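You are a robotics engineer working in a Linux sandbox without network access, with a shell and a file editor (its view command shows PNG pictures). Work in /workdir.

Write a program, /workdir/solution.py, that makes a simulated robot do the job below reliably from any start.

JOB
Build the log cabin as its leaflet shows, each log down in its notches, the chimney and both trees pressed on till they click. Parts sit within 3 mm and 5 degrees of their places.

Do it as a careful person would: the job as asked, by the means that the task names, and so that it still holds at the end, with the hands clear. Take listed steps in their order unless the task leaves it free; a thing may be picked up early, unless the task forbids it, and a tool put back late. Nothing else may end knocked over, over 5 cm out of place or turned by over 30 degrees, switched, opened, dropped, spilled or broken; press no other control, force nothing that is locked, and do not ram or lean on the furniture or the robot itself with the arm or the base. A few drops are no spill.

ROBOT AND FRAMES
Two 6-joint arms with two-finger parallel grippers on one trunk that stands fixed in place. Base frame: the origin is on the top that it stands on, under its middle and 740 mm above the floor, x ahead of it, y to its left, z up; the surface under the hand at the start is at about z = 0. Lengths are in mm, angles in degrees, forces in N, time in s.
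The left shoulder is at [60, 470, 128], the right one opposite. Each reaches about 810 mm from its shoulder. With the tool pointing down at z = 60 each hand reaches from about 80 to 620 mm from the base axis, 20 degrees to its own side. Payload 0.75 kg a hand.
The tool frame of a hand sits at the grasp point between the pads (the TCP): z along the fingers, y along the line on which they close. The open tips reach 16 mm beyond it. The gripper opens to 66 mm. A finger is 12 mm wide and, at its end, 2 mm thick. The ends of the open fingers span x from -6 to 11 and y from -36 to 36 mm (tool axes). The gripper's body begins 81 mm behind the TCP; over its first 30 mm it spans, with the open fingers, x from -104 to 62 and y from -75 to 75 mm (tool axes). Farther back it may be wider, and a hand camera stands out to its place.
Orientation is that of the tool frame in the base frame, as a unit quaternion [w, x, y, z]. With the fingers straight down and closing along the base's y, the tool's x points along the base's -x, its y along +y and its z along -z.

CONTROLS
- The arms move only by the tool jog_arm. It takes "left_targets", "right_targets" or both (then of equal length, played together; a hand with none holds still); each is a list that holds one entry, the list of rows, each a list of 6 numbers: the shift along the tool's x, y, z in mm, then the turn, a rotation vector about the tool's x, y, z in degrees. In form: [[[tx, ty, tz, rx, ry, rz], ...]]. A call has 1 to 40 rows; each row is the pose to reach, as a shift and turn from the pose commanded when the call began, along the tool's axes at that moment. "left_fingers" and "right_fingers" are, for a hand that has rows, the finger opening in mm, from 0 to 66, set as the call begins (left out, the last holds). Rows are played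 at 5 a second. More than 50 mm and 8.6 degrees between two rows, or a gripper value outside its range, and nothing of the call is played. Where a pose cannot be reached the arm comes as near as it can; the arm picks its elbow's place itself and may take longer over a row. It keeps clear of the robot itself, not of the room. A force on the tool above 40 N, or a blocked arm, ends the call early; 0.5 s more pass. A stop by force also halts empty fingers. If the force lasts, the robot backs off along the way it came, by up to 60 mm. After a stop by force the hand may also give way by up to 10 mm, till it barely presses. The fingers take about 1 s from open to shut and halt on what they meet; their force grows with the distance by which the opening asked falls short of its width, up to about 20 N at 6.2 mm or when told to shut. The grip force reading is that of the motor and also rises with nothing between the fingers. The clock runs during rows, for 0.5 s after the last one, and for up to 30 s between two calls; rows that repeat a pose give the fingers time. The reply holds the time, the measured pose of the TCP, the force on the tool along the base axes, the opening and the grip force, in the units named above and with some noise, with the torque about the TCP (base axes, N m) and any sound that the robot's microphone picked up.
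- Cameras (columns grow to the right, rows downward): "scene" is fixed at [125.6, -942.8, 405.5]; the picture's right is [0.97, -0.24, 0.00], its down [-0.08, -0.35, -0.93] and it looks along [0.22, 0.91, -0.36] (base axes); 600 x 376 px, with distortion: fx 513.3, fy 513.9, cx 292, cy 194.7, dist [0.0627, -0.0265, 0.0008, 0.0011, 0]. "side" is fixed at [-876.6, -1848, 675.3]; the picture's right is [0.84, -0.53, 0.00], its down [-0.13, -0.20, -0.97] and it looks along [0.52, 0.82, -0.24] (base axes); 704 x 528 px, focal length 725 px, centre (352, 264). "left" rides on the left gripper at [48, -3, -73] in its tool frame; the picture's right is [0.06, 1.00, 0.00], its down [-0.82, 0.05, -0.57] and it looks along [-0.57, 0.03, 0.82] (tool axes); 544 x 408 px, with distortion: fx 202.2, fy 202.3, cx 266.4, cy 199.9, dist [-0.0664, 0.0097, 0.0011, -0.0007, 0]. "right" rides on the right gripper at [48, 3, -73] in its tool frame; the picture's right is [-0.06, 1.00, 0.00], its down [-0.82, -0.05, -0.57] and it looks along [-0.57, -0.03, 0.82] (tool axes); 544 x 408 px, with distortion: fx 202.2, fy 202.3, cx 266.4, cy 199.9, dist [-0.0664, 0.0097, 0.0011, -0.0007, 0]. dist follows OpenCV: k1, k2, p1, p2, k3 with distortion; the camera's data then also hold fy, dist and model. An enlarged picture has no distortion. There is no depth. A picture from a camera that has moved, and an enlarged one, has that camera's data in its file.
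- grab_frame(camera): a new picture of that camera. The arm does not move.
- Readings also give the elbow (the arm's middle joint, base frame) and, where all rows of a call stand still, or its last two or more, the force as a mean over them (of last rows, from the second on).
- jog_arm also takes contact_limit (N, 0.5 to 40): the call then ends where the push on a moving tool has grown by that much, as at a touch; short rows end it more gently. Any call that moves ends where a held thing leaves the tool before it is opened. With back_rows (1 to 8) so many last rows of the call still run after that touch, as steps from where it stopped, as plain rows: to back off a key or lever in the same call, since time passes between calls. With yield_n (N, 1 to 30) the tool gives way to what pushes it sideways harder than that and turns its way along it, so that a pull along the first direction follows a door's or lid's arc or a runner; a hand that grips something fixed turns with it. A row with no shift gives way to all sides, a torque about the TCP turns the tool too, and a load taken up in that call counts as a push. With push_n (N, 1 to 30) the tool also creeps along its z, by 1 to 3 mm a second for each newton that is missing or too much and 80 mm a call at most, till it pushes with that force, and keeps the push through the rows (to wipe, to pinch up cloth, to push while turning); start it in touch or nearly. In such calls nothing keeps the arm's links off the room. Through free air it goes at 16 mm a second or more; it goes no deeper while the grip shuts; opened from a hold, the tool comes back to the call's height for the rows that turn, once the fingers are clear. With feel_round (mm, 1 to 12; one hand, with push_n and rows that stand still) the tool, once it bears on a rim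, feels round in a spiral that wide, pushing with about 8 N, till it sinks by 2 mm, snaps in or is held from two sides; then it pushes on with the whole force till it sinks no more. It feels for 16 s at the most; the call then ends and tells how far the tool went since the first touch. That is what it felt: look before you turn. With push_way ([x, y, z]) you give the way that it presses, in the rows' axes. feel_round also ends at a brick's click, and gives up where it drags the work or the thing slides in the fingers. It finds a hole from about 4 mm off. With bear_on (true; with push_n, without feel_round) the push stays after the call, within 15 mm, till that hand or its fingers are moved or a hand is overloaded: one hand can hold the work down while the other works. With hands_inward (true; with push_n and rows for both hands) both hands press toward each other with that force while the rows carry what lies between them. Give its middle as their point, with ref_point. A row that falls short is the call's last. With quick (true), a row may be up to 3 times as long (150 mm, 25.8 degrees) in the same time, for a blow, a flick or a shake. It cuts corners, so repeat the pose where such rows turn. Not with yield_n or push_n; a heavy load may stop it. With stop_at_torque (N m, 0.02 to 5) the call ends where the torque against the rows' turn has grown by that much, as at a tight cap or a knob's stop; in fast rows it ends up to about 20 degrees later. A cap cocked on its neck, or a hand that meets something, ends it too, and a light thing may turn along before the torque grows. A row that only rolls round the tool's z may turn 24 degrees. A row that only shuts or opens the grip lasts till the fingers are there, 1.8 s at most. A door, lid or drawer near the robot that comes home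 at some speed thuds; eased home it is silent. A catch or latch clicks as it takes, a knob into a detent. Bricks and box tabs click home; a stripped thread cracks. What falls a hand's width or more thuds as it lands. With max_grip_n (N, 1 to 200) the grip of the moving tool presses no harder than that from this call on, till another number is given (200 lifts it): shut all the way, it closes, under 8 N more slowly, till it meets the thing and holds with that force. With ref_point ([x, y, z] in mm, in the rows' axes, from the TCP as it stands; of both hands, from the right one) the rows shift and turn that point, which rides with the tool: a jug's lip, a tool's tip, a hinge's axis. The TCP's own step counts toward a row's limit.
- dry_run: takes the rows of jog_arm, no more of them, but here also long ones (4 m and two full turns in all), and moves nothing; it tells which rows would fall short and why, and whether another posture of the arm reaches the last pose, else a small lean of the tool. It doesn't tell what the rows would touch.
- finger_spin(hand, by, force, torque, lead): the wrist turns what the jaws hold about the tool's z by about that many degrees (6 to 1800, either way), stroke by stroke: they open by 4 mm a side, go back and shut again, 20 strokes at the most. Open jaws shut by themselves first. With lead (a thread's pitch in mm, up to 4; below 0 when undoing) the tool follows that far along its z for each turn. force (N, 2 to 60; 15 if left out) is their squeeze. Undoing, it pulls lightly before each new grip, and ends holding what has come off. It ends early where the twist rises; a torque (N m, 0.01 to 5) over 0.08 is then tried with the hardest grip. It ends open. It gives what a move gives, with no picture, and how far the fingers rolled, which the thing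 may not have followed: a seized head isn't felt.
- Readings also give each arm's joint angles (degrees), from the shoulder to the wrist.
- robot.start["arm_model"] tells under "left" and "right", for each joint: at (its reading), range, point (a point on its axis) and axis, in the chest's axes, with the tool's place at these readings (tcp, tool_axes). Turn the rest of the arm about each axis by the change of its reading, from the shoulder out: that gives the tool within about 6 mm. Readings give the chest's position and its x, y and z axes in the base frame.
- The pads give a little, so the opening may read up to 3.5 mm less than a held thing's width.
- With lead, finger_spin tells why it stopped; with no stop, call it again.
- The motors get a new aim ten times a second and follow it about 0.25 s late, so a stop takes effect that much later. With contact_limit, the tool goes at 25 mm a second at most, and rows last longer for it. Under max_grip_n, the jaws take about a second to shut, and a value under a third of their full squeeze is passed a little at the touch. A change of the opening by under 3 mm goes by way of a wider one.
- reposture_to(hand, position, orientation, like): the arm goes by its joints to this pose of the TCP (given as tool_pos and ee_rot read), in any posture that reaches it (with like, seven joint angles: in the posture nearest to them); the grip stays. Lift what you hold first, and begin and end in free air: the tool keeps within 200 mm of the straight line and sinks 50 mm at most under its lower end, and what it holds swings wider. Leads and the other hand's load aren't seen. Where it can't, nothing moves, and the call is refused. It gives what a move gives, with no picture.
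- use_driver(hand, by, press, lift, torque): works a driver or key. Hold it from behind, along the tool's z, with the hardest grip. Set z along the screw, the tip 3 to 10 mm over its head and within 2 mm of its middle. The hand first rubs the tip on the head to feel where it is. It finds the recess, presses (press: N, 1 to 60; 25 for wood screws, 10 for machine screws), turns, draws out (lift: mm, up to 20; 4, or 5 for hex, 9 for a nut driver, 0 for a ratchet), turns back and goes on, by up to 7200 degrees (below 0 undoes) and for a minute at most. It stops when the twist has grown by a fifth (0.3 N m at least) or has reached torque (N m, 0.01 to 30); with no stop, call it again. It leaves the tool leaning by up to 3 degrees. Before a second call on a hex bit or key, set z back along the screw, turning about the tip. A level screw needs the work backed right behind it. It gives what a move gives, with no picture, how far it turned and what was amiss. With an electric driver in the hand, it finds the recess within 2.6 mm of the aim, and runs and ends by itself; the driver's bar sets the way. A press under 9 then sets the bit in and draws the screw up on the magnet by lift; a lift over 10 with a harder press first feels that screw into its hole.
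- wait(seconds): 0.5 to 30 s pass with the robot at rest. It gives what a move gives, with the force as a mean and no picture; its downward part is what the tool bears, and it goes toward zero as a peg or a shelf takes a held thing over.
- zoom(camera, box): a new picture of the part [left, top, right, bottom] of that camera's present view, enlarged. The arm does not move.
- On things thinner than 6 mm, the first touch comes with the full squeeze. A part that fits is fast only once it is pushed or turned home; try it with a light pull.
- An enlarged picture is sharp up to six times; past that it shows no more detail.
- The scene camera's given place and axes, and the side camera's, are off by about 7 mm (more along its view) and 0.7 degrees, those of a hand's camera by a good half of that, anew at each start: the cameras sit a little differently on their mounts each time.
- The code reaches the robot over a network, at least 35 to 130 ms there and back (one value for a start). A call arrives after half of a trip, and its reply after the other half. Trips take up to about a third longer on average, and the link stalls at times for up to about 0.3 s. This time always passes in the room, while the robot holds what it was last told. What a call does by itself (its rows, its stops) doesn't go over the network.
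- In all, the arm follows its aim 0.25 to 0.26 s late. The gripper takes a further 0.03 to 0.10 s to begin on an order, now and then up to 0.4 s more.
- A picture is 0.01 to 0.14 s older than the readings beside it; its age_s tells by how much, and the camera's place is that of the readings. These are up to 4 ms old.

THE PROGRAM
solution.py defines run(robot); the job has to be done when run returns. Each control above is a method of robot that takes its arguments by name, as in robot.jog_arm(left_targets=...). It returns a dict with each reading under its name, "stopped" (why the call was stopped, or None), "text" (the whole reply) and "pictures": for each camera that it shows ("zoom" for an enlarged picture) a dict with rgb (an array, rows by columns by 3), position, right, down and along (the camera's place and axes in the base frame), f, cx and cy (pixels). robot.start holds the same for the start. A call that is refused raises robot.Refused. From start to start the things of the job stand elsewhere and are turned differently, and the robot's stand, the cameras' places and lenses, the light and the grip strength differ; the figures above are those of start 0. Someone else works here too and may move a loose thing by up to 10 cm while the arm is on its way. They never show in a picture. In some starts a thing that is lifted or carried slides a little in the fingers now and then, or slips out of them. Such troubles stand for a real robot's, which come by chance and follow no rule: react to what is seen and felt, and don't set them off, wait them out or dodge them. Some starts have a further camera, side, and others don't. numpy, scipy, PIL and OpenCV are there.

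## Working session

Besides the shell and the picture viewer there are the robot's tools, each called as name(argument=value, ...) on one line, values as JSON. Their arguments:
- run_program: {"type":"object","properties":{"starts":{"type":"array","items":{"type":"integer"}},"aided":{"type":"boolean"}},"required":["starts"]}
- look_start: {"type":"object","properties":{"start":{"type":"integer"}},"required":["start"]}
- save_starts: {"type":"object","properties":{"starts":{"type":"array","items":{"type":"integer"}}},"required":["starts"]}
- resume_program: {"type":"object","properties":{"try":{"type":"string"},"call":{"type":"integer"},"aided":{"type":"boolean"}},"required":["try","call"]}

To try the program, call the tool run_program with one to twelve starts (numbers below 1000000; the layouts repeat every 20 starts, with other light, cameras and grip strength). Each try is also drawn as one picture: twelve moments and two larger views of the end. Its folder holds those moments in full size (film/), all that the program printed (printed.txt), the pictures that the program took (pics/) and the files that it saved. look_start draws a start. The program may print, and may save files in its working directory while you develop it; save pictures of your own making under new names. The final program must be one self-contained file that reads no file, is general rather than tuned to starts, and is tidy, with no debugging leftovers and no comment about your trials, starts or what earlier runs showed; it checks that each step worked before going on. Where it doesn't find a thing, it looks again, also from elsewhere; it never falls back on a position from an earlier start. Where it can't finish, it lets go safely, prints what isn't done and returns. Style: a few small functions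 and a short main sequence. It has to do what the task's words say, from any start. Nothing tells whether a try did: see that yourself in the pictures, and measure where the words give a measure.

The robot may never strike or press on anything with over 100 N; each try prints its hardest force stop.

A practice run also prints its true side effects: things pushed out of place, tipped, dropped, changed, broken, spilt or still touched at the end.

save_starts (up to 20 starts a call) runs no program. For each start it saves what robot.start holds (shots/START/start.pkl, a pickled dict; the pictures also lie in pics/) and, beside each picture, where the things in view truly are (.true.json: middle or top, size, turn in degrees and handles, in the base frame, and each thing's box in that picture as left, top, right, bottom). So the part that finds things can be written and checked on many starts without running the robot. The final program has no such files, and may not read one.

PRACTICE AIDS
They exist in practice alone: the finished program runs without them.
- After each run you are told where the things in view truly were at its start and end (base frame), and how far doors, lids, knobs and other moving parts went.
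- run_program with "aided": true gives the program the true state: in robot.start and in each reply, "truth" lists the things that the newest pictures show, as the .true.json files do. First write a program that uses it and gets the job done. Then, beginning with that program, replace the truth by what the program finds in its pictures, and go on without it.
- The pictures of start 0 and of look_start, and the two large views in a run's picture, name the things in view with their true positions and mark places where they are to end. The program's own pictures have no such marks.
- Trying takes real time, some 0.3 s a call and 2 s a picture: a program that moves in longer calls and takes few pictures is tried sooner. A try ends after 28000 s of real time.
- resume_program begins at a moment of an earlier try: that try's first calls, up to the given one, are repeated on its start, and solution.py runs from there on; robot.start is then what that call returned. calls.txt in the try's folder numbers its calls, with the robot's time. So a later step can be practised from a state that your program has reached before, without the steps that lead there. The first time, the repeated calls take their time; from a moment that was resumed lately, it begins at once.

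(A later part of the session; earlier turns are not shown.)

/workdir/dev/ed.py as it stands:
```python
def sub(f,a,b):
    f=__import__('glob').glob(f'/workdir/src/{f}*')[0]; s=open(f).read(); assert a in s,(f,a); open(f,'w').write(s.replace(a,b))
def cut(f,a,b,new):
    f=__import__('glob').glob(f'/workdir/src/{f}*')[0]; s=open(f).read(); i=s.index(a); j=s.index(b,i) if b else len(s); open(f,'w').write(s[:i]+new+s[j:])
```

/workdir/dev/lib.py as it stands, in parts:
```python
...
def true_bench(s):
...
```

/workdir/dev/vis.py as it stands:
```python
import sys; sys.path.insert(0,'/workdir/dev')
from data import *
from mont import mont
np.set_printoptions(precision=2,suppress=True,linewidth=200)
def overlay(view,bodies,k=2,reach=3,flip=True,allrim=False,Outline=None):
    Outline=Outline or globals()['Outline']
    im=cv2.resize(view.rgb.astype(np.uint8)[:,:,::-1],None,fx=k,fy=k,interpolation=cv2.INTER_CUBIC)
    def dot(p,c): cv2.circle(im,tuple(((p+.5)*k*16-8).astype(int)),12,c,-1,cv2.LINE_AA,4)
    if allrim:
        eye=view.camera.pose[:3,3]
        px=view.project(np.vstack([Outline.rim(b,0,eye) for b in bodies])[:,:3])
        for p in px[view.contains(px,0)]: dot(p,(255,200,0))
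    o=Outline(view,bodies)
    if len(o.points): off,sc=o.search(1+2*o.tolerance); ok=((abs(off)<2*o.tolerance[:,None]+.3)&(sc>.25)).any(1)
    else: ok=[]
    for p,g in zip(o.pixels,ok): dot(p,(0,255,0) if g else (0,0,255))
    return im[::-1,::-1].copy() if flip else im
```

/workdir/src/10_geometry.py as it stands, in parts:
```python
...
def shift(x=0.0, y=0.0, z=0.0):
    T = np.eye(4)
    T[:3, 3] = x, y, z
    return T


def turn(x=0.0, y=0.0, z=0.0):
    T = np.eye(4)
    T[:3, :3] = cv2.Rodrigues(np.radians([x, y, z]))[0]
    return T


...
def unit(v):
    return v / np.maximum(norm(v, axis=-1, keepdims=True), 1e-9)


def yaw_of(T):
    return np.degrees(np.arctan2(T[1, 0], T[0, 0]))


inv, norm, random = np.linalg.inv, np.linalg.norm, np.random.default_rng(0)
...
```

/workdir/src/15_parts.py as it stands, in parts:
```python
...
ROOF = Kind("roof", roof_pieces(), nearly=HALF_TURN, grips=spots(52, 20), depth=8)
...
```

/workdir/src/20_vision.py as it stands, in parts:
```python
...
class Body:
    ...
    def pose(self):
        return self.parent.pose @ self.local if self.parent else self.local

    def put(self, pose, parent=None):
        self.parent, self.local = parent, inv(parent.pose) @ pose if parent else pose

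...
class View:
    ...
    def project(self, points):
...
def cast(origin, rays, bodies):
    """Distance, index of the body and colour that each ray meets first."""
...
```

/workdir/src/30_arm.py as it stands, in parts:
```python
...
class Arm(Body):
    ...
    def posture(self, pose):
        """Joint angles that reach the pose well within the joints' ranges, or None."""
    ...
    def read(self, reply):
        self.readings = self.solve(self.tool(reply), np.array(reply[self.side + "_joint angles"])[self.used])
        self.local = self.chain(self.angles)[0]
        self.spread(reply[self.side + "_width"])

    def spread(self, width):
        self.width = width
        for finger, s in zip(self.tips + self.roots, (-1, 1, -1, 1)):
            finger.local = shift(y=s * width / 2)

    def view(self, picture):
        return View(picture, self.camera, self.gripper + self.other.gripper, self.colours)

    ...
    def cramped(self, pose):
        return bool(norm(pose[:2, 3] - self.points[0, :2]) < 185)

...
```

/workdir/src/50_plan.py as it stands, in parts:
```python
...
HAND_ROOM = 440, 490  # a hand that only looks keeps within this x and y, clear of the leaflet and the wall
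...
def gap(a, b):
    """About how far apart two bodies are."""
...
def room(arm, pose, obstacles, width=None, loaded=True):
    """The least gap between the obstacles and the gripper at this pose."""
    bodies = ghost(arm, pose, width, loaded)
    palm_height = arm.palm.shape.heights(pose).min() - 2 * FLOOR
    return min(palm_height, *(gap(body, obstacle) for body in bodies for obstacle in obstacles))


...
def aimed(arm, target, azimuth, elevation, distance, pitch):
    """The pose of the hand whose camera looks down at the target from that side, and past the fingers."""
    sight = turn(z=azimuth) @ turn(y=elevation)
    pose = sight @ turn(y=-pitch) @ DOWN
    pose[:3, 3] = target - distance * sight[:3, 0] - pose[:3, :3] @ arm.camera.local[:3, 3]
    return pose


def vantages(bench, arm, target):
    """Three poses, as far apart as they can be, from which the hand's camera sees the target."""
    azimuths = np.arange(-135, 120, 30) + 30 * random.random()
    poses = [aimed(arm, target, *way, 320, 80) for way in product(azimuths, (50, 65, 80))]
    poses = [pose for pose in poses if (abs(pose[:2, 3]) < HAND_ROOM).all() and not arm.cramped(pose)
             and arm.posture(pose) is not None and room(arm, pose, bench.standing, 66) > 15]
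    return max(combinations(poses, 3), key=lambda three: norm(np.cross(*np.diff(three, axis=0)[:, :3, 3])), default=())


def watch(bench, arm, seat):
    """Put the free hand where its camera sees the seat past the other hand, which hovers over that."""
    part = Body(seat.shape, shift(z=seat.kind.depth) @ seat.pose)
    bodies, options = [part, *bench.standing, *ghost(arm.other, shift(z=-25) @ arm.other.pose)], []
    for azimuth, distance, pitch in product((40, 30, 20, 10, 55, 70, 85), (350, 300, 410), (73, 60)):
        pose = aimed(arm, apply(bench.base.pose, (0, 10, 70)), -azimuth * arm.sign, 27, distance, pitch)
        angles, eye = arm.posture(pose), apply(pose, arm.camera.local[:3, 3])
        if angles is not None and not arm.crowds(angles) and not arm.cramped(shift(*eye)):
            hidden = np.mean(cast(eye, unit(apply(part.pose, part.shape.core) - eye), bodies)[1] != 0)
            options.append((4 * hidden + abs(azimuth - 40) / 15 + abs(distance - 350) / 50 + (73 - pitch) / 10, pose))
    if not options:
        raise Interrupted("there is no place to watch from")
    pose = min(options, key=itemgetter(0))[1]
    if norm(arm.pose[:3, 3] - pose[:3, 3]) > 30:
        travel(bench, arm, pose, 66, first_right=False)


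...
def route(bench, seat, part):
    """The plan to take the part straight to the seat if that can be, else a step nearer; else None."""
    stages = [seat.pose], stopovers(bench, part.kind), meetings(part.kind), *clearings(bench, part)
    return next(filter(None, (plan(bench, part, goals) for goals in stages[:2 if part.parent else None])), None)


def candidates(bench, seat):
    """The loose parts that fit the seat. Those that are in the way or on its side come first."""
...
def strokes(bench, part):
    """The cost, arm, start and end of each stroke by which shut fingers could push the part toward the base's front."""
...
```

```bash
cd /workdir; cat src/20_vision.py; cat dev/tvan.py dev/ed.py dev/x5.py dev/build.py
```

```text
# ---------------------------------------------------------------- fitting shapes to pictures

# log(R/G), log(B/G) and log brightness of each colour, and how much these vary within a picture
TINTS = np.array([(0.23, -0.25, 4.80), (0.17, -0.19, 5.00), (-0.17, -0.35, 4.68), (0.38, -0.54, 4.60),
                  (0.25, -0.11, 4.00), (-0.33, -0.37, 4.03), (0.81, -0.14, 4.10), (0.55, -0.12, 4.10),
                  (0.17, -0.26, 4.95), (0.09, -0.02, 3.70)], np.float32)
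TINT_SPREAD = np.array([0.05, 0.06, 0.3], np.float32)


def tint(rgb):
    c = np.log(rgb.astype(np.float32) + 8)
    return np.stack([c[..., 0] - c[..., 1], c[..., 2] - c[..., 1], c.mean(-1)], -1) / TINT_SPREAD


def palette(rgb):
    """The colours' tints under the colour cast that best explains the picture."""
    samples, trials = tint(cv2.blur(rgb, (3, 3))[::10, ::10]).reshape(-1, 3), []
    for cast in product((-2, 0, 2, 4), (-2, 0, 2), (0,)):
        for _ in range(6):
            misses = samples[:, None] - TINTS / TINT_SPREAD - cast
            nearest = norm(misses, axis=2).argmin(1)
            misses = misses[np.arange(len(samples)), nearest]
            weight = 1 / (np.bincount(nearest)[nearest] + 0.05 * len(samples)) * np.where(nearest == FINGER, 0.2, 1)
            fits = weight * np.exp(-0.5 * (misses ** 2).sum(1))
            cast = cast + fits @ misses / (fits.sum() + 1e-9)
        trials.append((fits.sum() - 0.01 * cast @ cast, *cast))
    return (TINTS / TINT_SPREAD + max(trials)[1:]).astype(np.float32)


def hinges(points, axes):
    return np.radians(np.c_[np.cross(points, axes), axes])


class Body:
    """A frame, perhaps with a shape, that rides on its parent."""

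    def __init__(self, shape=None, local=np.eye(4), parent=None):
        self.shape, self.local, self.parent = shape, local, parent

    @property
    def pose(self):
        return self.parent.pose @ self.local if self.parent else self.local

    def put(self, pose, parent=None):
        self.parent, self.local = parent, inv(parent.pose) @ pose if parent else pose

    def pivot(self):
        """The axes about which it is adjusted: those of the hand that holds it, else upright ones at its origin."""
        return self.parent.pose if self.parent and not self.parent.shape else shift(*self.pose[:3, 3])

    def twists(self):
        """For each of its errors, how that shifts the point at the base frame's origin and how it turns."""
        T = self.pivot()
        return np.vstack([np.c_[T[:3, :3].T, np.zeros((3, 3))], hinges(T[:3, 3], T[:3, :3].T)])

    def nudge(self, errors):
        self.put(self.pivot() @ motion(errors) @ inv(self.pivot()) @ self.pose, self.parent)

    def rides_on(self, other):
        return self is other or (self.parent is not None and self.parent.rides_on(other))


def misfit(body, pose):
    """How far the body's corners lie at most beside, and above or below, where they would be at the pose."""
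    off = apply(body.pose, body.shape.corners) - apply(pose, body.shape.corners)
    return norm(off[:, :2], axis=1).max(), max(off[:, 2], key=abs)


class View:
    """A picture, the camera that took it and the grippers that may hide things in it."""

    def __init__(self, picture, camera, grippers, colours):
        self.rgb, self.camera, self.grippers, self.colours = np.float32(picture["rgb"]), camera, grippers, colours
        f = picture["f"]
        self.K = np.array([[f, 0, picture["cx"] - 0.5], [0, picture.get("fy", f), picture["cy"] - 0.5], [0, 0, 1]])
        self.dist = np.array(picture.get("dist", np.zeros(5)), float)
        self.size = np.array(self.rgb.shape[1::-1])

    @property
    def eye(self):
        return self.camera.pose[:3, 3]

    def frozen(self):
        """The view, no longer following the hand that took it."""
        self.camera, *self.grippers = [Body(body.shape, body.pose) for body in [self.camera, *self.grippers]]
        return self

    def project(self, points):
        c = apply(inv(self.camera.pose), points)
        x, y = (c[:, :2] / np.maximum(c[:, 2:], 1e-3)).clip(-3, 3).T
        k1, k2, p1, p2, k3 = self.dist
        r2 = x * x + y * y
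        bend = 1 + r2 * (k1 + r2 * (k2 + r2 * k3))
        bent = np.c_[x * bend + 2 * p1 * x * y + p2 * (r2 + 2 * x * x),
                     y * bend + 2 * p2 * x * y + p1 * (r2 + 2 * y * y)]
        return bent * np.diag(self.K)[:2] + self.K[:2, 2]

    def rays(self, pixels):
        flat = cv2.undistortPoints(np.asarray(pixels, float)[:, None], self.K, self.dist)[:, 0]
        return unit(np.c_[flat, np.ones(len(flat))] @ self.camera.pose[:3, :3].T)

    def contains(self, pixels, margin=4):
        return ((pixels > margin) & (pixels < self.size - 1 - margin)).all(-1)

    def holds(self, body):
        return self.contains(self.project(apply(body.pose, body.shape.core))).all()

    def along(self, pixels, normals, offsets):
        """Colours at the offsets along a line through each pixel."""
        at = pixels[:, None] + normals[:, None] * np.atleast_2d(offsets)[..., None]
        return cv2.remap(self.rgb, at.astype(np.float32), None, cv2.INTER_LINEAR, borderMode=cv2.BORDER_REPLICATE)

    @cached_property
    def likeness(self):
        """For each pixel and colour, from -1 (another colour fits it better) to 1 (none does)."""
        misfit = (self.colours ** 2).sum(1) - 2 * tint(cv2.GaussianBlur(self.rgb, (0, 0), 0.7)) @ self.colours.T
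        best = misfit.min(2, keepdims=True)
        second = np.where(misfit == best, np.inf, misfit).min(2, keepdims=True)
        return np.tanh((np.where(misfit == best, second, best) - misfit) / 4)

    def cells(self, pixels):
        column, row = np.moveaxis(pixels.round().astype(int).clip(0, self.size - 1), -1, 0)
        return row, column


def cast(origin, rays, bodies):
    """Distance, index of the body and colour that each ray meets first."""
    depth, owner = np.full(len(rays), np.inf), np.full(len(rays), -1)
    colours = np.full(len(rays), TABLE)
    for index, body in enumerate(bodies):
        T = body.pose
        start = (origin - T[:3, 3]) @ T[:3, :3]
        near = np.flatnonzero(passes(rays, T[:3, 3] - origin, body.shape.radius))
        local = rays[near] @ T[:3, :3]
        for colour, planes, middle, radius in body.shape.pieces if len(near) else ():
            close = passes(local, middle - start, radius)
            if close.any():
                slope = planes[:, :3] @ local[close].T + 1e-12
                cut = -(planes[:, :3] @ start + planes[:, 3])[:, None] / slope
                enter, leave = np.where(slope < 0, cut, 0).max(0), np.where(slope > 0, cut, np.inf).min(0)
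                hit = (enter > 0) & (enter < leave) & (enter < depth[near[close]])
                which = near[close][hit]
                depth[which], owner[which], colours[which] = enter[hit], index, colour
    return depth, owner, colours


def passes(rays, middle, radius):
    gap = middle @ middle - radius * radius
    return rays @ middle > (np.sqrt(gap) if gap > 0 else -np.inf)


class Outline:
    """The points of the bodies' outlines that should show in a view, and where the picture has such edges."""

    def __init__(self, view, bodies, scenery=()):
        known, eye = list(dict.fromkeys([*bodies, *scenery])), view.eye
        self.view, solids = view, list(dict.fromkeys(known + view.grippers))
        rows = np.vstack([self.rim(body, index, eye) for index, body in enumerate(bodies)])
        rows = rows[view.contains(view.project(rows[:, :3]))]
        points, outward, owner, colour = rows[:, :3], rows[:, 3:6], rows[:, 6], rows[:, 7].astype(int)
        pixels = view.project(points)
        tangents = view.project(points + 0.1 * rows[:, 8:11]) - pixels
        normals = unit(tangents) @ [[0, 1], [-1, 0]]
        scale = ((view.project(points + 0.1 * outward) - pixels) * normals).sum(1) * 10
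        normals, scale = normals * np.sign(scale)[:, None], np.maximum(abs(scale), 1e-3)
        probes = points + outward / scale[:, None] * np.array([-3, -0.5, 0.5, 3.5])[:, None, None]
        depth, met, seen = [a.reshape(4, -1) for a in cast(eye, unit(probes.reshape(-1, 3) - eye), solids)]
        change = (TINTS[seen[2]] - TINTS[colour]) / TINT_SPREAD
        change[colour == FINGER] = 0, -2, 3
        change[(colour == BARK) & (seen[2] == TABLE)] = -1.8, -1.3, 2.7
        change[(colour == LOG) & (seen[2] == TABLE)] = -3.5, 3.7, 0.8
        keep = ((met[1] == owner) & (seen[0] == colour) & (seen[1] == colour) & (seen[2] == seen[3])
                & (met < len(known)).all(0) & (depth[2] > norm(points - eye, axis=1) - 3)
                & (norm(change, axis=1) > 1.5))
        self.points, self.pixels, self.normals = points[keep], pixels[keep], normals[keep]
        self.gradient, self.change = (outward * scale[:, None])[keep], change[keep]
        self.owner, self.colour = owner[keep].astype(int), colour[keep]
        self.length = np.minimum(norm(tangents[keep], axis=1) * 10, 6)
        self.tolerance = np.hypot(0.75, 0.3 * scale[keep])

    @staticmethod
    def rim(body, index, eye):
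        shape, T = body.shape, body.pose
        sight = shape.points - (eye - T[:3, 3]) @ T[:3, :3]
        on = (sight * shape.face1).sum(1) * (sight * shape.face2).sum(1) < 0
        outward = unit(np.cross(sight[on], shape.steps[on]))
        outward *= np.sign((outward * (shape.face1 + shape.face2)[on]).sum(1))[:, None]
        return np.c_[apply(T, shape.points[on]), outward @ T[:3, :3].T, np.full(on.sum(), index),
                     shape.colours[on], shape.steps[on] @ T[:3, :3].T]

    def search(self, reach):
        """Offsets (pixels) and scores (0 to 1) of the three best matching colour steps within reach of each point."""
        most = int(np.ceil(reach.max()))
        line = tint(self.view.along(self.pixels, self.normals, np.arange(-most - 3, most + 4)))
        step = 0.5 * (line[:, 4:] + line[:, 3:-1] - line[:, 1:-3] - line[:, :-4])
        step[self.colour == FINGER, :, 0] = 0
        size = norm(self.change, axis=1)[:, None]
        ahead = (step * self.change[:, None]).sum(2) / size
        likeness = ahead.clip(0) / np.maximum(norm(step, axis=2), 1e-6)
        score = (np.minimum(ahead / np.minimum(0.6 * size, 3.5), 1).clip(0) ** 2 * likeness ** 2)[:, 1:-1]
        score *= (ahead[:, 1:-1] >= ahead[:, :-2]) & (ahead[:, 1:-1] > ahead[:, 2:])
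        score *= abs(np.arange(-most, most + 1)) < reach[:, None] + 1
        best = np.argsort(-score, axis=1)[:, :3]
        return best - most, np.take_along_axis(score, best, 1)

    def shaded(self):
        """Where a dark part meets ground as dark as itself, so that no edge need show."""
        brightness = tint(self.view.along(self.pixels, self.normals, [3]))[:, 0, 2]
        return np.maximum(brightness, self.view.colours[self.colour, 2]) < self.view.colours[BARK, 2] + 1

    def sharpen(self, offset):
        """Where the colour is an even mix of those on both sides of the step."""
        line = self.view.along(self.pixels, self.normals, offset[:, None] + np.arange(-2.5, 2.6, 0.25))
        mix = (line[:, :3].mean(1) + line[:, -3:].mean(1)) / 2
        inside = ((tint(line) - tint(mix)[:, None]) * self.change[:, None]).sum(2) < 0
        return offset + 0.25 * inside.sum(1) - 2.625


class Belief:
    """How far each frame may be from where it is taken to be, and how these errors hang together."""

    def __init__(self, slacks):
        ends = np.cumsum([len(slack) for slack in slacks.values()])
        self.slots = {frame: slice(end - len(slacks[frame]), end) for frame, end in zip(slacks, ends)}
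        self.covariance = np.diag(np.concatenate(list(slacks.values())) ** 2.0)

    def loosen(self, frame, slack, kept=1):
        """Keep this share of the frame's errors and add new ones."""
        scale, added = np.ones(len(self.covariance)), np.zeros(len(self.covariance))
        scale[self.slots[frame]], added[self.slots[frame]] = kept, np.square(slack)
        self.covariance = self.covariance * np.outer(scale, scale) + np.diag(added)

    def snapshot(self):
        return [(thing, dict(vars(thing))) for thing in (self, *self.slots)]


def restore(snapshot):
    for thing, state in snapshot:
        vars(thing).update(state)


class Fit:
    """Corrects the belief's frames till the bodies' outlines lie on the picture's edges."""

    SWELL = 0.4  # pixels by which blur may make a whole body look larger or smaller

    def __init__(self, view, bodies, belief, scenery=(), reaches=(45, 8, 0)):
        self.view, self.bodies, self.belief = view, bodies, belief
        self.prior = block_diag(belief.covariance, np.eye(len(bodies)) * self.SWELL ** 2)
        self.gone, self.knowledge = np.zeros(len(self.prior)), np.zeros_like(self.prior)
        self.lengths = self.agreed = np.zeros(len(bodies))
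        for reach in reaches:
            outline = Outline(view, bodies, scenery)
            if len(outline.points) > 5:
                self.refine(outline, reach)
        posterior = np.linalg.solve(np.eye(len(self.prior)) + self.prior @ self.knowledge, self.prior)
        belief.covariance = ((posterior + posterior.T) / 2)[:-len(bodies), :-len(bodies)]

    def jacobian(self, outline):
        wrenches, columns = np.c_[outline.gradient, np.cross(outline.points, outline.gradient)], []
        for frame in self.belief.slots:
            carried = np.array([body.rides_on(frame) - self.view.camera.rides_on(frame) for body in self.bodies])
            columns.append(wrenches @ frame.twists().T * carried[outline.owner, None])
        return np.hstack(columns + [np.eye(len(self.bodies))[outline.owner]])

    def refine(self, outline, reach):
        """One round that heeds edges up to about this many pixels off."""
        J = self.jacobian(outline)
        used = np.flatnonzero(J.any(0))
        J, prior, gone = J[:, used], self.prior[np.ix_(used, used)], self.gone[used]
        reaches = np.minimum(3.5 * np.sqrt(((J @ prior) * J).sum(1)), reach)
        offsets, scores = outline.search(1.5 + np.hypot(reaches, 2 * outline.tolerance))
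        if not reach:
            offsets = np.column_stack([outline.sharpen(column) for column in offsets.T])
        offsets = offsets + (J @ gone)[:, None]
        if not gone.any():
            gone = consensus(J, prior, offsets, scores * outline.length[:, None], outline.tolerance + reaches / 20)
        for share in np.geomspace(1, 0.2, 6):
            spread = np.hypot(share * np.minimum(reaches / 3, 5), outline.tolerance)[:, None]
            chance = scores * np.exp(-0.5 * ((offsets - (J @ gone)[:, None]) / spread) ** 2)
            chance *= outline.length[:, None] / 12 / spread ** 2 / (chance.sum(1, keepdims=True) + 0.3)
            knowledge = J.T @ (J * chance.sum(1, keepdims=True))
            pull = np.linalg.solve(np.eye(len(used)) + knowledge @ prior, J.T @ (chance * offsets).sum(1))
            gone = prior @ pull
        agrees = ((abs(offsets - (J @ gone)[:, None]) < 2 * outline.tolerance[:, None]) & (scores > 0.25)).any(1)
        self.lengths, self.agreed = (np.bincount(outline.owner, outline.length * counts, len(self.bodies))
                                     for counts in (agrees | ~outline.shaded(), agrees))
        step = self.prior[:, used] @ pull - self.gone
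        for frame, slot in self.belief.slots.items():
            frame.nudge(step[slot])
        self.gone[:-len(self.bodies)] += step[:-len(self.bodies)]
        self.knowledge = np.zeros_like(self.prior)
        self.knowledge[np.ix_(used, used)] = knowledge
        self.surprise = gone @ pull  #DEV

    def seen(self, *bodies):
        """The length in pixels of these bodies' outlines that should show."""
        return sum(self.lengths[self.bodies.index(body)] for body in bodies)

    def shown(self, *bodies):
        """How much of that lies on edges."""
        return sum(self.agreed[self.bodies.index(body)] for body in bodies)

    def support(self, *bodies):
        return self.shown(*bodies) / max(self.seen(*bodies), 1)

    def doubts(self, body, least):
        """Whether enough of the body should show to tell, and less than this share of it does."""
        return self.seen(body) > 60 and self.support(body) < least


def consensus(J, prior, offsets, scores, tolerance):
    """Of the errors that would explain a few edges picked at random, those that explain the most of the rest."""
    links = J @ prior
    odds = (scores * np.sqrt((links * J).sum(1))[:, None]).ravel() + 1e-9
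    point, edge = np.divmod(random.choice(len(odds), (600, 5), p=odds / odds.sum()), scores.shape[1])
    overlap = links[point] @ J[point].transpose(0, 2, 1) + np.eye(5) * tolerance[point, None] ** 2
    pulls = np.linalg.solve(overlap, offsets[point, edge, None])
    pulls[0] = 0
    guesses, some = (links[point] * pulls).sum(1), slice(None, None, 1 + len(J) // 400)
    misses = (offsets[some] - (guesses @ J[some].T)[..., None]) / tolerance[some, None]
    votes = (scores[some] / (1 + misses ** 2 / 2) ** 2).max(2).mean(1) * len(J) / 12
    return guesses[np.argmax(votes - 0.5 * (pulls[..., 0] * offsets[point, edge]).sum(1))]
exec(open('/workdir/dev/lib.py').read())
b=true_bench(0); t=time.time()
for y in range(600,-1,-75):
    row=[]
    for x in range(100,651,50):
        T=np.array([x,y,20.]); P=vantages(b,b.arms[0],T)
        if not P: row.append('  -'); continue
        d=[unit(apply(p,b.arms[0].camera.local[:3,3])-T) for p in P]
        row.append(f'{np.degrees(np.arccos(min(a@c for a,c in combinations(d,2)))):3.0f}')
    print(f'{y:4d}',*row)
print((time.time()-t)/108)
def sub(f,a,b):
    f=__import__('glob').glob(f'/workdir/src/{f}*')[0]; s=open(f).read(); assert a in s,(f,a); open(f,'w').write(s.replace(a,b))
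def cut(f,a,b,new):
    f=__import__('glob').glob(f'/workdir/src/{f}*')[0]; s=open(f).read(); i=s.index(a); j=s.index(b,i) if b else len(s); open(f,'w').write(s[:i]+new+s[j:])

# forced drops
DROPS = {'gable': 1.5, 'ridge pole': .5, 'roof': .5, 'long log': 3, 'short log': 2.7}
_follow, _fill, _due, _rng = Arm.follow, fill, [], []
def fill(bench, seat):
    if not _rng: _rng.append(np.random.default_rng(int(abs(bench.arms[0].colours.sum()) * 1e3)))
    share = DROPS.get(seat.kind.name, 0) / sum(k is seat.kind for k, _ in LEAFLET)
    _due[:] = [1] if _rng[0].random() < share and not seat.attempts else []
    return _fill(bench, seat)
def _f2(self, path, fingers=None, trust=0.0):
    if not (_due and self.load and len(path) > 7): return _follow(self, path, fingers, trust)
    _due.clear(); k = _rng[0].integers(1, len(path) + 1); _follow(self, path[:k], None, 1)
    self.grip(self.width + 8); self.grip(0)
    raise Interrupted(f'FORCED DROP {self.load.kind.name} at {self.pose[:3, 3].round()} width {self.width}')
Arm.follow = _f2
ATTEMPTS = 9
import glob,sys,re
src=''.join(open(f).read() for f in sorted(glob.glob('/workdir/src/*.py')))
if sys.argv[1:2]==['final']:
    src=''.join(l for l in src.splitlines(True) if not l.rstrip().endswith('#DEV'))
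else:
    src+=''.join(open(f).read() for f in sys.argv[1:])+open('/workdir/dev/rec.py').read()
compile(src,'solution.py','exec'); open('/workdir/solution.py','w').write(src); print(src.count('\n'),'lines')
```

```bash
cd /workdir; python3 dev/build.py final; cp -r src dev/src_031; cat dev/lib.py; OMP_NUM_THREADS=1 python3 dev/tvan.py; cat dev/tplan.py
```

```text
1702 lines
import glob,sys,time
sys.path.insert(0,'/workdir/dev')
for _f in sorted(glob.glob('/workdir/src/*.py')): exec(compile(open(_f).read(),_f,'exec'))
exec(open('/workdir/dev/vis.py').read())
KIND={'cabin base':(BASE,-15),'long log':(LONG_LOG,0),'short log':(SHORT_LOG,0),'gable':(GABLE,-15.5),'ridge pole':(POLE,0),'cabin door panel':(PANEL,0),'cabin roof':(ROOF,-37.2)}
def true_pose(t): return shift(*t['centre'])@turn(z=t['yaw'])@shift(z=KIND[t['name']][1])
def dec(r):
    r=dict(r); r['pictures']={k:dict(v,rgb=cv2.imdecode(v['rgb'],1)) for k,v in r.get('pictures',{}).items()}; return r
def _fmt(a):
    if isinstance(a, np.ndarray): return '[' + ' '.join(f'{x:.3g}' if abs(x) >= 1 else f'{x:.2f}'.replace('0.', '.') for x in a.ravel().round(2)) + ']'
    return f'{a:.2f}' if isinstance(a, (float, np.floating)) else str(a)
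def dev(*a,state=None): print(*map(_fmt,a))
def true_bench(s):
    d,T=shot(s)
    class Rb: start=d
    b=Bench(Rb); b.base.local=true_pose(T[0]); b.parts=[Part(KIND[t['name']][0],true_pose(t)) for t in T[1:]]
    B=shift(*T[-1]['centre'][:2],9)@turn(z=T[-1]['yaw'])@shift(-60,5)
    b.parts+=[Part(TREE,B@shift(-125,-125)),Part(TREE,B@shift(-50,-125)),Part(CHIMNEY,B@shift(25,-125))]
    for p in [b.base]+b.parts: p.found=True
    return b
 600   -   -   -   -   -   -   -   -   -   -   -   -
 525   -   -   -   -  34  37  37  37   -   -   -   -
 450   -   -   -  46  63  48  54  46  37   -   -   -
 375   -   -  80  63  77  68  68  63  37   -   -   -
 300  56  34  77  77  80  68  80  56  37   -   -   -
 225  63  80  80  80  80  80  65  56  37   -   -   -
 150  56  68  65  80  77  65  63  56  37   -   -   -
  75  63  65  63  77  63  77  56  46   -   -   -   -
   0  50  54  56  56  56  56  37  37   -   -   -   -
0.06133958586940059
exec(open('/workdir/dev/lib.py').read())
_dev=dev
def dev(*a,**k):
    if a[0]=='PLAN' and ('log' not in a[1] or 'all' in sys.argv): _dev(*a)
def travel(bench,arm,pose,f=None): print('   watch',arm.side,pose[:3,3]); arm.local=pose
for s in [int(x) for x in sys.argv[1:] if x.isdigit()]:
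    b=true_bench(s); print('---',s,b.base.pose[:2,3],yaw_of(b.base.pose))
    b.seats[-3].parent=next(p for p in b.parts if p.kind is ROOF)
    for a in b.arms: a.reaches=lambda pose,w,a=a: norm(pose[:2,3]-a.points[0,:2])>125+w/2
    for seat in b.seats:
        t=time.time()
        part,arm,way,hold=choose(b,seat)
        part.put(way,arm); watch(b,arm.other,seat,seat.pose@hold)
        if time.time()-t>1: print('slow',seat.kind.name,time.time()-t)
        part.put(seat.pose,b.base); seat.part=part
```

View /workdir/start0/pics/000_side.png

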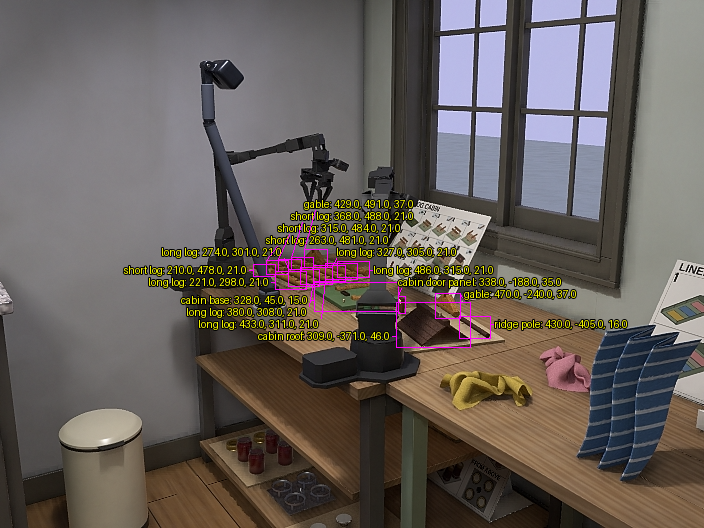

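```bash
cd /workdir; cat > /tmp/e.py <<'EOF'
exec(open('/workdir/dev/ed.py').read())
cut('50','def vantages','def watch','''def vantages(bench, arm, target):
    """Three poses, as far apart as they can be, from which the hand's camera sees the target; steep ones if any."""
    poses = []
    for step, *ways in (30, (50, 65, 80), [320], [80]), (15, (35, 50, 65, 80), (320, 400), (50, 65, 100)):
        azimuths = np.arange(-150, 150, step) + step * random.random()
        more = (aimed(arm, target, *way) for way in product(azimuths, *ways)) if len(poses) < 5 else ()
        poses += [pose for pose in more if (abs(pose[:2, 3]) < HAND_ROOM).all() and not arm.cramped(pose)
                  and arm.posture(pose) is not None and room(arm, pose, bench.standing, 66) > 15]
    triples = combinations(poses[::1 + len(poses) // 30], 3)
    return max(triples, key=lambda three: norm(np.cross(*np.diff(three, axis=0)[:, :3, 3])), default=())


''')
EOF
python3 /tmp/e.py; OMP_NUM_THREADS=1 python3 dev/tvan.py
cat > /tmp/t.py <<'EOF'
exec(open('/workdir/dev/lib.py').read())
b=true_bench(0); a=b.arms[0]
v=a.view(a.robot.start['pictures']['left'])
for pitch in (40,50,60,65,73,80,90,100,110):
    T=np.array([400,300,20.]); a.local=aimed(a,T,0,50,320,pitch); a.spread(66)
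    pts=T+random.normal(size=(200,3))*[40,40,5]
    print(pitch, v.project([T]), np.mean(cast(v.eye,unit(pts-v.eye),a.gripper)[1]>=0), a.local[:3,2])
EOF
python3 /tmp/t.py
```

```text
 600  24  24  37  37  48  37  37  35  26  19  12   -
 525  19  48  48  48  46  37  46  55  48  24  19  12
 450   -  59  65  63  63  63  54  46  60  48  37  24
 375  77  94  68  80  68  77  65  63  37  60  60  37
 300  56  77  77  77  77  77  80  77  37  60  60  48
 225  77  80  77  77  77  80  65  56  37  71  48  48
 150  68  68  68  80  80  65  63  46  60  60  60  37
  75  65  68  68  77  77  77  56  37  60  60  37  24
   0  63  63  56  77  56  46  46  60  60  48  37  24
0.208709924309342
40 [[256.36 252.58]] 0.0 [-0.17  0.   -0.98]
50 [[258.01 216.32]] 0.015 [ 0.  0. -1.]
60 [[259.63 180.95]] 0.0 [ 0.17  0.   -0.98]
65 [[260.46 163.06]] 0.0 [ 0.26  0.   -0.97]
73 [[261.85 133.42]] 0.0 [ 0.39  0.   -0.92]
80 [[263.16 105.74]] 0.0 [ 0.5   0.   -0.87]
90 [[265.27  61.51]] 0.0 [ 0.64  0.   -0.77]
100 [[267.84   8.29]] 0.0 [ 0.77  0.   -0.64]
110 [[271.2  -61.88]] 0.0 [ 0.87  0.   -0.5 ]
```

```bash
cd /workdir; cat > /tmp/e.py <<'EOF'
exec(open('/workdir/dev/ed.py').read())
sub('50','(50, 65, 100)','(50, 65, 85)')
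EOF
python3 /tmp/e.py; OMP_NUM_THREADS=1 python3 dev/tvan.py
cat > dev/treach.py <<'EOF'
exec(open('/workdir/dev/lib.py').read())
def dev(*a,**k): pass
from collections import Counter
C=Counter(); rng=np.random.default_rng(int(sys.argv[1]))
for s in range(int(sys.argv[1]),20,2):
    b=true_bench(s)
    b.seats[-3].parent=next(p for p in b.parts if p.kind is ROOF)
    for a in b.arms: a.reaches=lambda pose,w,a=a: norm(pose[:2,3]-a.points[0,:2])>125+w/2
    for seat in b.seats:
        part=candidates(b,seat)[0]; p0=part.pose; part.home=shift(*p0[:2,3],9)
        for i in range(3):
            for _ in range(30):
                a=rng.uniform(0,6.28); r=rng.uniform(50,100)
                part.put(shift(r*np.cos(a),r*np.sin(a))@p0@turn(z=rng.uniform(-25,25)))
                if all(gap(part,o)>2 for o in b.standing if o is not part) and min(norm(part.pose[:2,3]-a.points[0,:2]) for a in b.arms)>110: break
            else: continue
            res='route' if route(b,seat,part) else 'shove' if any(k[0]<np.inf for k in strokes(b,part)) else 'NONE'
            C[res]+=1
            if res!='route': print(s,part.kind.name,res,part.pose[:2,3].round(),round(yaw_of(part.pose)),flush=True)
        part.put(seat.pose,seat.parent); seat.part=part
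print(C)
EOF
export OMP_NUM_THREADS=1; (timeout 550 python3 dev/treach.py 0 > /tmp/r0.txt 2>&1 &  timeout 550 python3 dev/treach.py 1 > /tmp/r1.txt 2>&1; wait); cat /tmp/r0.txt /tmp/r1.txt
```

```text
 600  24  24  37  40  48  37  40  24  26  19  12   -
 525  19  48  48  48  46  37  46  55  48  26  19  12
 450   -  65  65  63  63  63  54  46  60  48  37  24
 375  91  94  68  80  68  77  65  63  37  60  60  37
 300  56  77  77  77  77  77  80  77  37  71  60  48
 225  77  80  77  77  77  80  65  56  37  60  48  48
 150  68  68  68  80  80  65  63  46  71  60  48  37
  75  65  68  68  77  77  77  56  37  60  60  37  24
   0  63  63  56  77  56  46  46  60  55  37  37  12
0.21783797608481514
2 short log shove [167. 516.] -84
2 short log shove [166. 524.] -94
4 short log shove [185. 506.] -77
4 chimney shove [ 147. -375.] -72
12 short log shove [181. 515.] -76
18 short log NONE [180. 597.] -109
1 short log shove [174. 524.] -65
3 short log shove [167. 509.] -80
5 short log shove [168. 535.] -81
9 short log shove [160. 521.] -93
9 ridge pole NONE [ 375. -346.] -90
11 short log shove [167. 506.] -105
```

```bash
cd /workdir; cat dev/ease.py dev/acc.py; ls runs | tr '\n' ' '; grep -c TRUE runs/02[5-8]*/dev.txt runs/03*/dev.txt | grep -v ':0'
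```

```text
exec(open('/workdir/dev/lib.py').read())
import re
for d in sorted(glob.glob(f'/workdir/runs/{sys.argv[1]}*')):
    run=d.split('/')[-1]; L=load(run); print('==',run,end='')
    for l in open(d+'/dev.txt'):
        w=l.split(); n=int(w[0])
        if w[2]=='TRUE': print('\n',n,*w[3:],end=' '); name=w[3]
        if w[2]=='EASE':
            T=[t for k in (n-1,n) for t in L[k][2].get('truth') or [] if t['name'] in KIND]; B=[true_pose(t) for t in T if t['name']=='cabin base'][-1]; o={}
            for t in T:
                for i,(kind,place) in enumerate(LEAFLET):
                    e=(inv(B@place)@true_pose(t))[:3,3]
                    if KIND[t['name']][0] is kind and kind.name.startswith(name) and norm(e)<11: o[i]=round(e[int(name=='roof')],1)
            print('|',re.findall(r'\[(.*?)\]',l)[0].split()[int(name=='roof')],[float(o[i]) for i in sorted(o)][-2:],end=' ')
    print()
# acc.py 017 : true final offsets from the seats (x y z yaw tilt) and the program's estimates at release
exec(open('/workdir/dev/lib.py').read())
for d in sorted(glob.glob(f'/workdir/runs/{sys.argv[1]}*')):
    run=d.split('/')[-1]; last={}; B=None
    for n,k,r in load(run):
        T=[t for t in r.get('truth') or [] if 'centre' in t and t['name'] in KIND]
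        for t in T:
            if t['name']=='cabin base': B=true_pose(t)
        for t in T:
            for i,(kind,place) in enumerate(LEAFLET):
                e=(inv(B)@true_pose(t))[:3,3]-place[:3,3]
                if KIND[t['name']][0] is kind and norm(e)<11: last[i]=np.r_[e,(t['yaw']-yaw_of(B)+45)%90-45,t.get('tilt',0)]
    print(run,' '.join(f"{norm(last[i][:3]):.1f}"+('!' if abs(last[i][3:]).max()>2 else '') if i in last else '-' for i in range(15)))
    if 'v' in sys.argv:
        for i in last:
            if norm(last[i][:3])>2: print('   ',i,LEAFLET[i][0].name,_fmt(last[i]))
002_start0 003_start0 004_start0 005_start0 005_start20 006_start1 006_start2 006_start3 007_start1 008_start10 008_start11 008_start12 008_start13 008_start4 008_start5 008_start6 008_start7 008_start8 008_start9 009_start0 010_start0 011_start0 012_start0 012_start1 012_start2 013_start0 013_start1 014_start1 014_start3 014_start4 014_start5 015_start1 015_start3 015_start4 015_start5 016_start5 016_start6 017_start0 017_start2 017_start5 017_start6 018_start0 018_start2 018_start21 018_start23 018_start27 018_start28 018_start29 018_start30 018_start31 018_start34 019_start32 019_start33 019_start35 019_start36 019_start37 019_start38 019_start39 019_start44 020_start37 021_start45 021_start46 021_start47 021_start48 022_start57 022_start58 023_start59 023_start64 023_start70 023_start71 024_start59 024_start64 024_start70 024_start71 025_start70 025_start71 025_start72 025_start73 026_start14 026_start15 026_start16 026_start17 026_start18 026_start19 026_start22 026_start24 026_start25 026_start26 026_start40 026_start51 027_start14 027_start19 028_start41 028_start42 028_start43 028_start49 028_start50 028_start52 028_start53 028_start54 028_start55 028_start79 029_start100 029_start101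 029_start102 029_start103 029_start104 029_start105 029_start106 029_start107 029_start108 029_start109 030_start60 030_start61 031_start62 031_start63 031_start65 031_start66 031_start67 031_start68 runs/027_start14/dev.txt:11
runs/027_start19/dev.txt:5
runs/028_start42/dev.txt:1
runs/028_start50/dev.txt:1
runs/028_start54/dev.txt:1
runs/031_start62/dev.txt:5
runs/031_start66/dev.txt:1
runs/031_start67/dev.txt:1
runs/031_start68/dev.txt:1
```

```bash
cd /workdir; for f in runs/02[78]*/dev.txt runs/03*/dev.txt; do grep -E "PLACED|TRUE|EASE|REOPENED" $f | grep -B1 -E "TRUE|EASE|REOP" | grep -v '^--' | sed "s|^|${f:5:11} |" | cut -c1-120; done | head -150
```

```text
027_start14   94  111 PLACED long log [1.67 .14 .27 2.04 .27 .25]
027_start14   94  111 TRUE long log 1.67 1.05 right
027_start14  102  125   EASE 0 5.97 [.54 -.17 .19 2.53 .17 .22]
027_start14  134  170 PLACED long log [.31 -.18 .15 .17 .18 .11]
027_start14  134  170 TRUE long log 2.22 1.02 right
027_start14  142  185   EASE 0 4.58 [.64 -.07 -.01 4.78 .20 .16]
027_start14  146  187   EASE 14.35 4.12 [-.21 -.14 -.01 4.99 .17 .35]
027_start14  337  443 PLACED short log [.35 -.05 .46 -.29 .06 .18]
027_start14  337  443 TRUE long log 1.74 0.73 left
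027_start14  343  448   EASE 0 5.14 [-1.07 -.08 1.34 1.71 -.69 -.71]
027_start14  347  450   EASE 17.12 4.75 [-.13 .83 1.37 1.75 -.70 -.89]
027_start14  348  453 TRUE long log 1.52 0.23 right
027_start14  355  463   EASE 0 4.83 [1.47 .10 .20 -.32 -.05 -.53]
027_start14  359  465   EASE 17.39 5.61 [1.23 .20 .15 -.41 -.06 -.55]
027_start14  363  468   EASE 19.86 6.19 [.48 .22 .10 -.49 -.06 -.38]
027_start14  504  661 PLACED long log [1.41 .42 .12 -.08 -.04 .03]
027_start14  504  661 TRUE long log 1.41 1.39 right
027_start14  512  676   EASE 0 7.70 [.38 .57 -.05 -.12 -.13 -.16]
027_start14  553  732 PLACED long log [.68 -.66 .39 -.51 .11 .31]
027_start14  553  732 TRUE long log 1.58 inf left
027_start14  553  732 TRUE long log 1.52 1.39 right
027_start14  561  747   EASE 0 5.75 [.57 .78 -.31 -.38 -.02 .02]
027_start14  624  840 PLACED gable [1.5 -.62 .55 -.98 -.37 .08]
027_start14  624  840 TRUE gable 1.50 6.03 left
027_start14  632  855   EASE 0 5.69 [.77 -.85 .69 -.46 -.19 .21]
027_start14  636  858   EASE 16.82 5.99 [-.58 -.70 .71 -.44 -.18 -.06]
027_start14  666  908 PLACED ridge pole [-1.88 .89 .51 .15 .04 -.60]
027_start14  666  908 TRUE ridge pole 1.88 1.46 left
027_start14  674  924   EASE 0 8.17 [-1.62 .56 .62 .32 -.02 -.61]
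027_start14  678  927   EASE 22.78 8.20 [-1.34 .38 .71 .40 .01 -.67]
027_start14  682  930   EASE 25.47 7.92 [-.26 .63 .73 .45 .02 -.58]
027_start14  748 1023 PLACED roof [.27 -.34 .92 .35 .00 -.18]
027_start14  748 1023 TRUE gable 1.34 inf left
027_start14  780 1067 PLACED chimney [-.25 .46 .68 .38 -.44 -.05]
027_start14  780 1067 TRUE roof 1.83 3.15 left
027_start14  788 1082   EASE 0 1.79 [.45 1.74 .57 .45 .10 -.64]
027_start14  792 1085   EASE 11.27 1.35 [.53 1.79 .63 .45 .11 -.60]
027_start14  796 1087   EASE 14.85 0.89 [.73 .48 .63 .45 .11 -.24]
027_start19  170  210 PLACED short log [-1.44 .86 -.21 -.19 .40 .17]
027_start19  170  210 TRUE short log 1.44 0.21 left
027_start19  176  218   EASE 0 3.24 [-1.93 .05 .07 -.36 .28 .29]
027_start19  180  221   EASE 15.33 5.29 [-.57 -.02 .15 -.47 .25 .48]
027_start19  311  394 PLACED long log [-1.91 .44 .25 .55 -.82 .30]
027_start19  311  394 TRUE long log 1.91 0.25 left
027_start19  317  402   EASE 0 4.94 [-2.7 .50 .27 .66 -.83 .05]
027_start19  321  405   EASE 20.10 4.60 [-2.53 .48 .30 .54 -.84 .08]
027_start19  325  407   EASE 25.16 6.43 [-1.11 .84 .24 .53 -.88 .28]
027_start19  329  410   EASE 27.37 6.59 [-1.17 1.24 .22 .57 -.92 .01]
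027_start19  389  512 PLACED short log [-.70 -1.52 .64 .74 .21 .13]
027_start19  389  512 TRUE long log 2.12 0.57 right
027_start19  396  523   EASE 0 3.78 [2.86 -.75 1.77 .30 2 2.93]
027_start19  400  525   EASE 17.09 4.43 [1.68 -1.29 1.87 -1.27 2.16 3.28]
027_start19  404  528   EASE 20.45 6.13 [-.02 -1.5 1.87 -1.38 2.23 3.56]
027_start19  533  687 PLACED short log [-.25 -.30 .85 -.06 .27 -.57]
027_start19  533  687 TRUE short log 1.58 inf left
027_start19  648  839 PLACED gable [-1.42 .07 .96 -.94 -.28 -.07]
027_start19  648  839 TRUE gable 1.42 0.53 left
027_start19  654  848   EASE 0 7.39 [-1.62 .34 .76 -.86 -.24 .12]
027_start19  658  850   EASE 22.11 7.54 [-1.26 .35 .78 -.75 -.23 .14]
027_start19  662  854   EASE 24.63 7.85 [-.10 .02 .83 -.72 -.21 -.09]
028_start42  227  288 PLACED long log [.69 -.01 .34 -.03 .20 .35]
028_start42  227  288 TRUE short log 1.35 0.76 left
028_start42  233  294   EASE 0 6.27 [-1.67 -.80 .32 -.88 .10 .01]
028_start42  237  296   EASE 20.49 6.32 [-1.8 -.86 .31 -.85 .07 .21]
028_start42  241  300   EASE 24.09 7.49 [.11 -1.34 .36 -.81 .04 .54]
028_start50  301  381 PLACED short log [-1.35 -.43 .37 -.40 .26 .04]
028_start50  301  381 TRUE short log 1.35 0.21 left
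028_start50  307  390   EASE 0 7.29 [-1.28 -.41 .24 -.64 .29 .25]
028_start50  311  392   EASE 20.06 6.20 [-.85 -.45 .24 -.67 .29 .33]
028_start50  315  395   EASE 21.75 7.09 [.23 -.38 .24 -.72 .28 .43]
028_start54  261  333 PLACED long log [1.09 .23 -.42 .42 .55 .28]
028_start54  261  333 TRUE short log 1.44 0.59 right
028_start54  269  349   EASE 0 6.06 [-1.52 .80 .38 .01 .01 -.38]
028_start54  273  351   EASE 18.56 5.31 [-1.44 1.15 .36 .00 .01 -.43]
028_start54  277  354   EASE 21.44 5.73 [-.35 1.53 .36 .00 .01 -.79]
031_start62  709 1012 PLACED long log [-.25 1.67 .79 .55 -.71 -.03]
031_start62  709 1012 TRUE short log 3.39 1.79 left
031_start62  716 1022   EASE 0 5.24 [3.27 .53 -.33 .27 .20 .76]
031_start62  720 1025   EASE 20.12 5.19 [1.32 .19 -.41 .29 .18 .59]
031_start62  724 1028   EASE 22.77 5.84 [-.59 -.26 -.46 .30 .17 .70]
031_start62  725 1031 TRUE short log 2.03 3.33 right
031_start62  733 1047   EASE 0 5.31 [3 1.41 1.32 .96 .39 -.53]
031_start62  737 1049   EASE 19.72 4.59 [2.99 .06 1.41 .95 .41 -.20]
031_start62  741 1052   EASE 25.69 5.32 [2.08 .16 1.52 .94 .43 .31]
031_start62  745 1055   EASE 29.84 9.44 [-3.37 -.51 .77 1.31 -.54 .46]
031_start62  746 1058 TRUE short log 3.37 0.69 right
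031_start62  752 1064   EASE 0 4.03 [-4.35 -.53 .53 1.64 -.07 -.21]
031_start62  756 1067   EASE 21.66 4.96 [-4.78 -.73 .54 1.65 -.06 -.37]
031_start62  760 1070   EASE 31.22 5.53 [-4.45 -.63 .53 1.67 -.07 -.50]
031_start62  824 1194 PLACED gable [-.29 .97 .76 -.14 -.21 .38]
031_start62  824 1194 TRUE short log 3.62 0.50 right
031_start62  831 1209   EASE 0 6.18 [-2.29 2.32 .14 1.45 .13 .20]
031_start62  835 1212   EASE 21.44 6.40 [-1.91 2.61 .12 1.44 .13 .11]
031_start62  839 1215   EASE 25.27 5.47 [-1.99 2.81 .11 1.42 .13 .04]
031_start62  843 1218   EASE 29.24 6.16 [-1.59 3.11 .09 1.41 .14 .02]
031_start62  871 1257 PLACED gable [1.48 .05 .08 -.36 .14 .62]
031_start62  871 1257 TRUE gable 1.48 1.61 right
031_start62  877 1265   EASE 0 4.76 [1.81 .07 .06 -.34 .03 .55]
031_start62  881 1268   EASE 16.54 4.93 [1.48 .01 -.02 -.35 -.01 .47]
031_start62  885 1271   EASE 19.49 5.59 [.08 .15 -.08 -.31 -.03 .31]
031_start66  391  564 PLACED long log [1.19 .97 1.11 .56 .06 -.14]
031_start66  391  564 TRUE short log 1.61 3.27 left
031_start66  398  577   EASE 0 6.36 [1.2 .09 -.14 -1.47 .17 1.02]
031_start66  402  580   EASE 19.02 6.60 [1.2 .25 -.13 -1.48 .17 1.13]
031_start66  406  584   EASE 21.42 6.92 [.33 .17 -.14 -1.49 .18 1.06]
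031_start67  311  515 PLACED short log [-.05 -.23 .40 -.68 .22 .06]
031_start67  311  515 TRUE short log 1.30 1.46 left
031_start67  318  525   EASE 0 9.48 [.51 -.37 .15 -.56 .08 .24]
031_start68  480  785 PLACED long log [-.11 -.81 .52 .15 -.11 .11]
031_start68  480  785 TRUE short log 1.39 0.23 right
031_start68  488  802   EASE 0 6.08 [-1.51 .21 .52 .05 .34 -.07]
031_start68  492  805   EASE 18.07 5.85 [-.71 .09 .56 .06 .32 .18]
031_start68  496  807   EASE 19.50 5.69 [-.25 .12 .57 .05 .32 .38]
```

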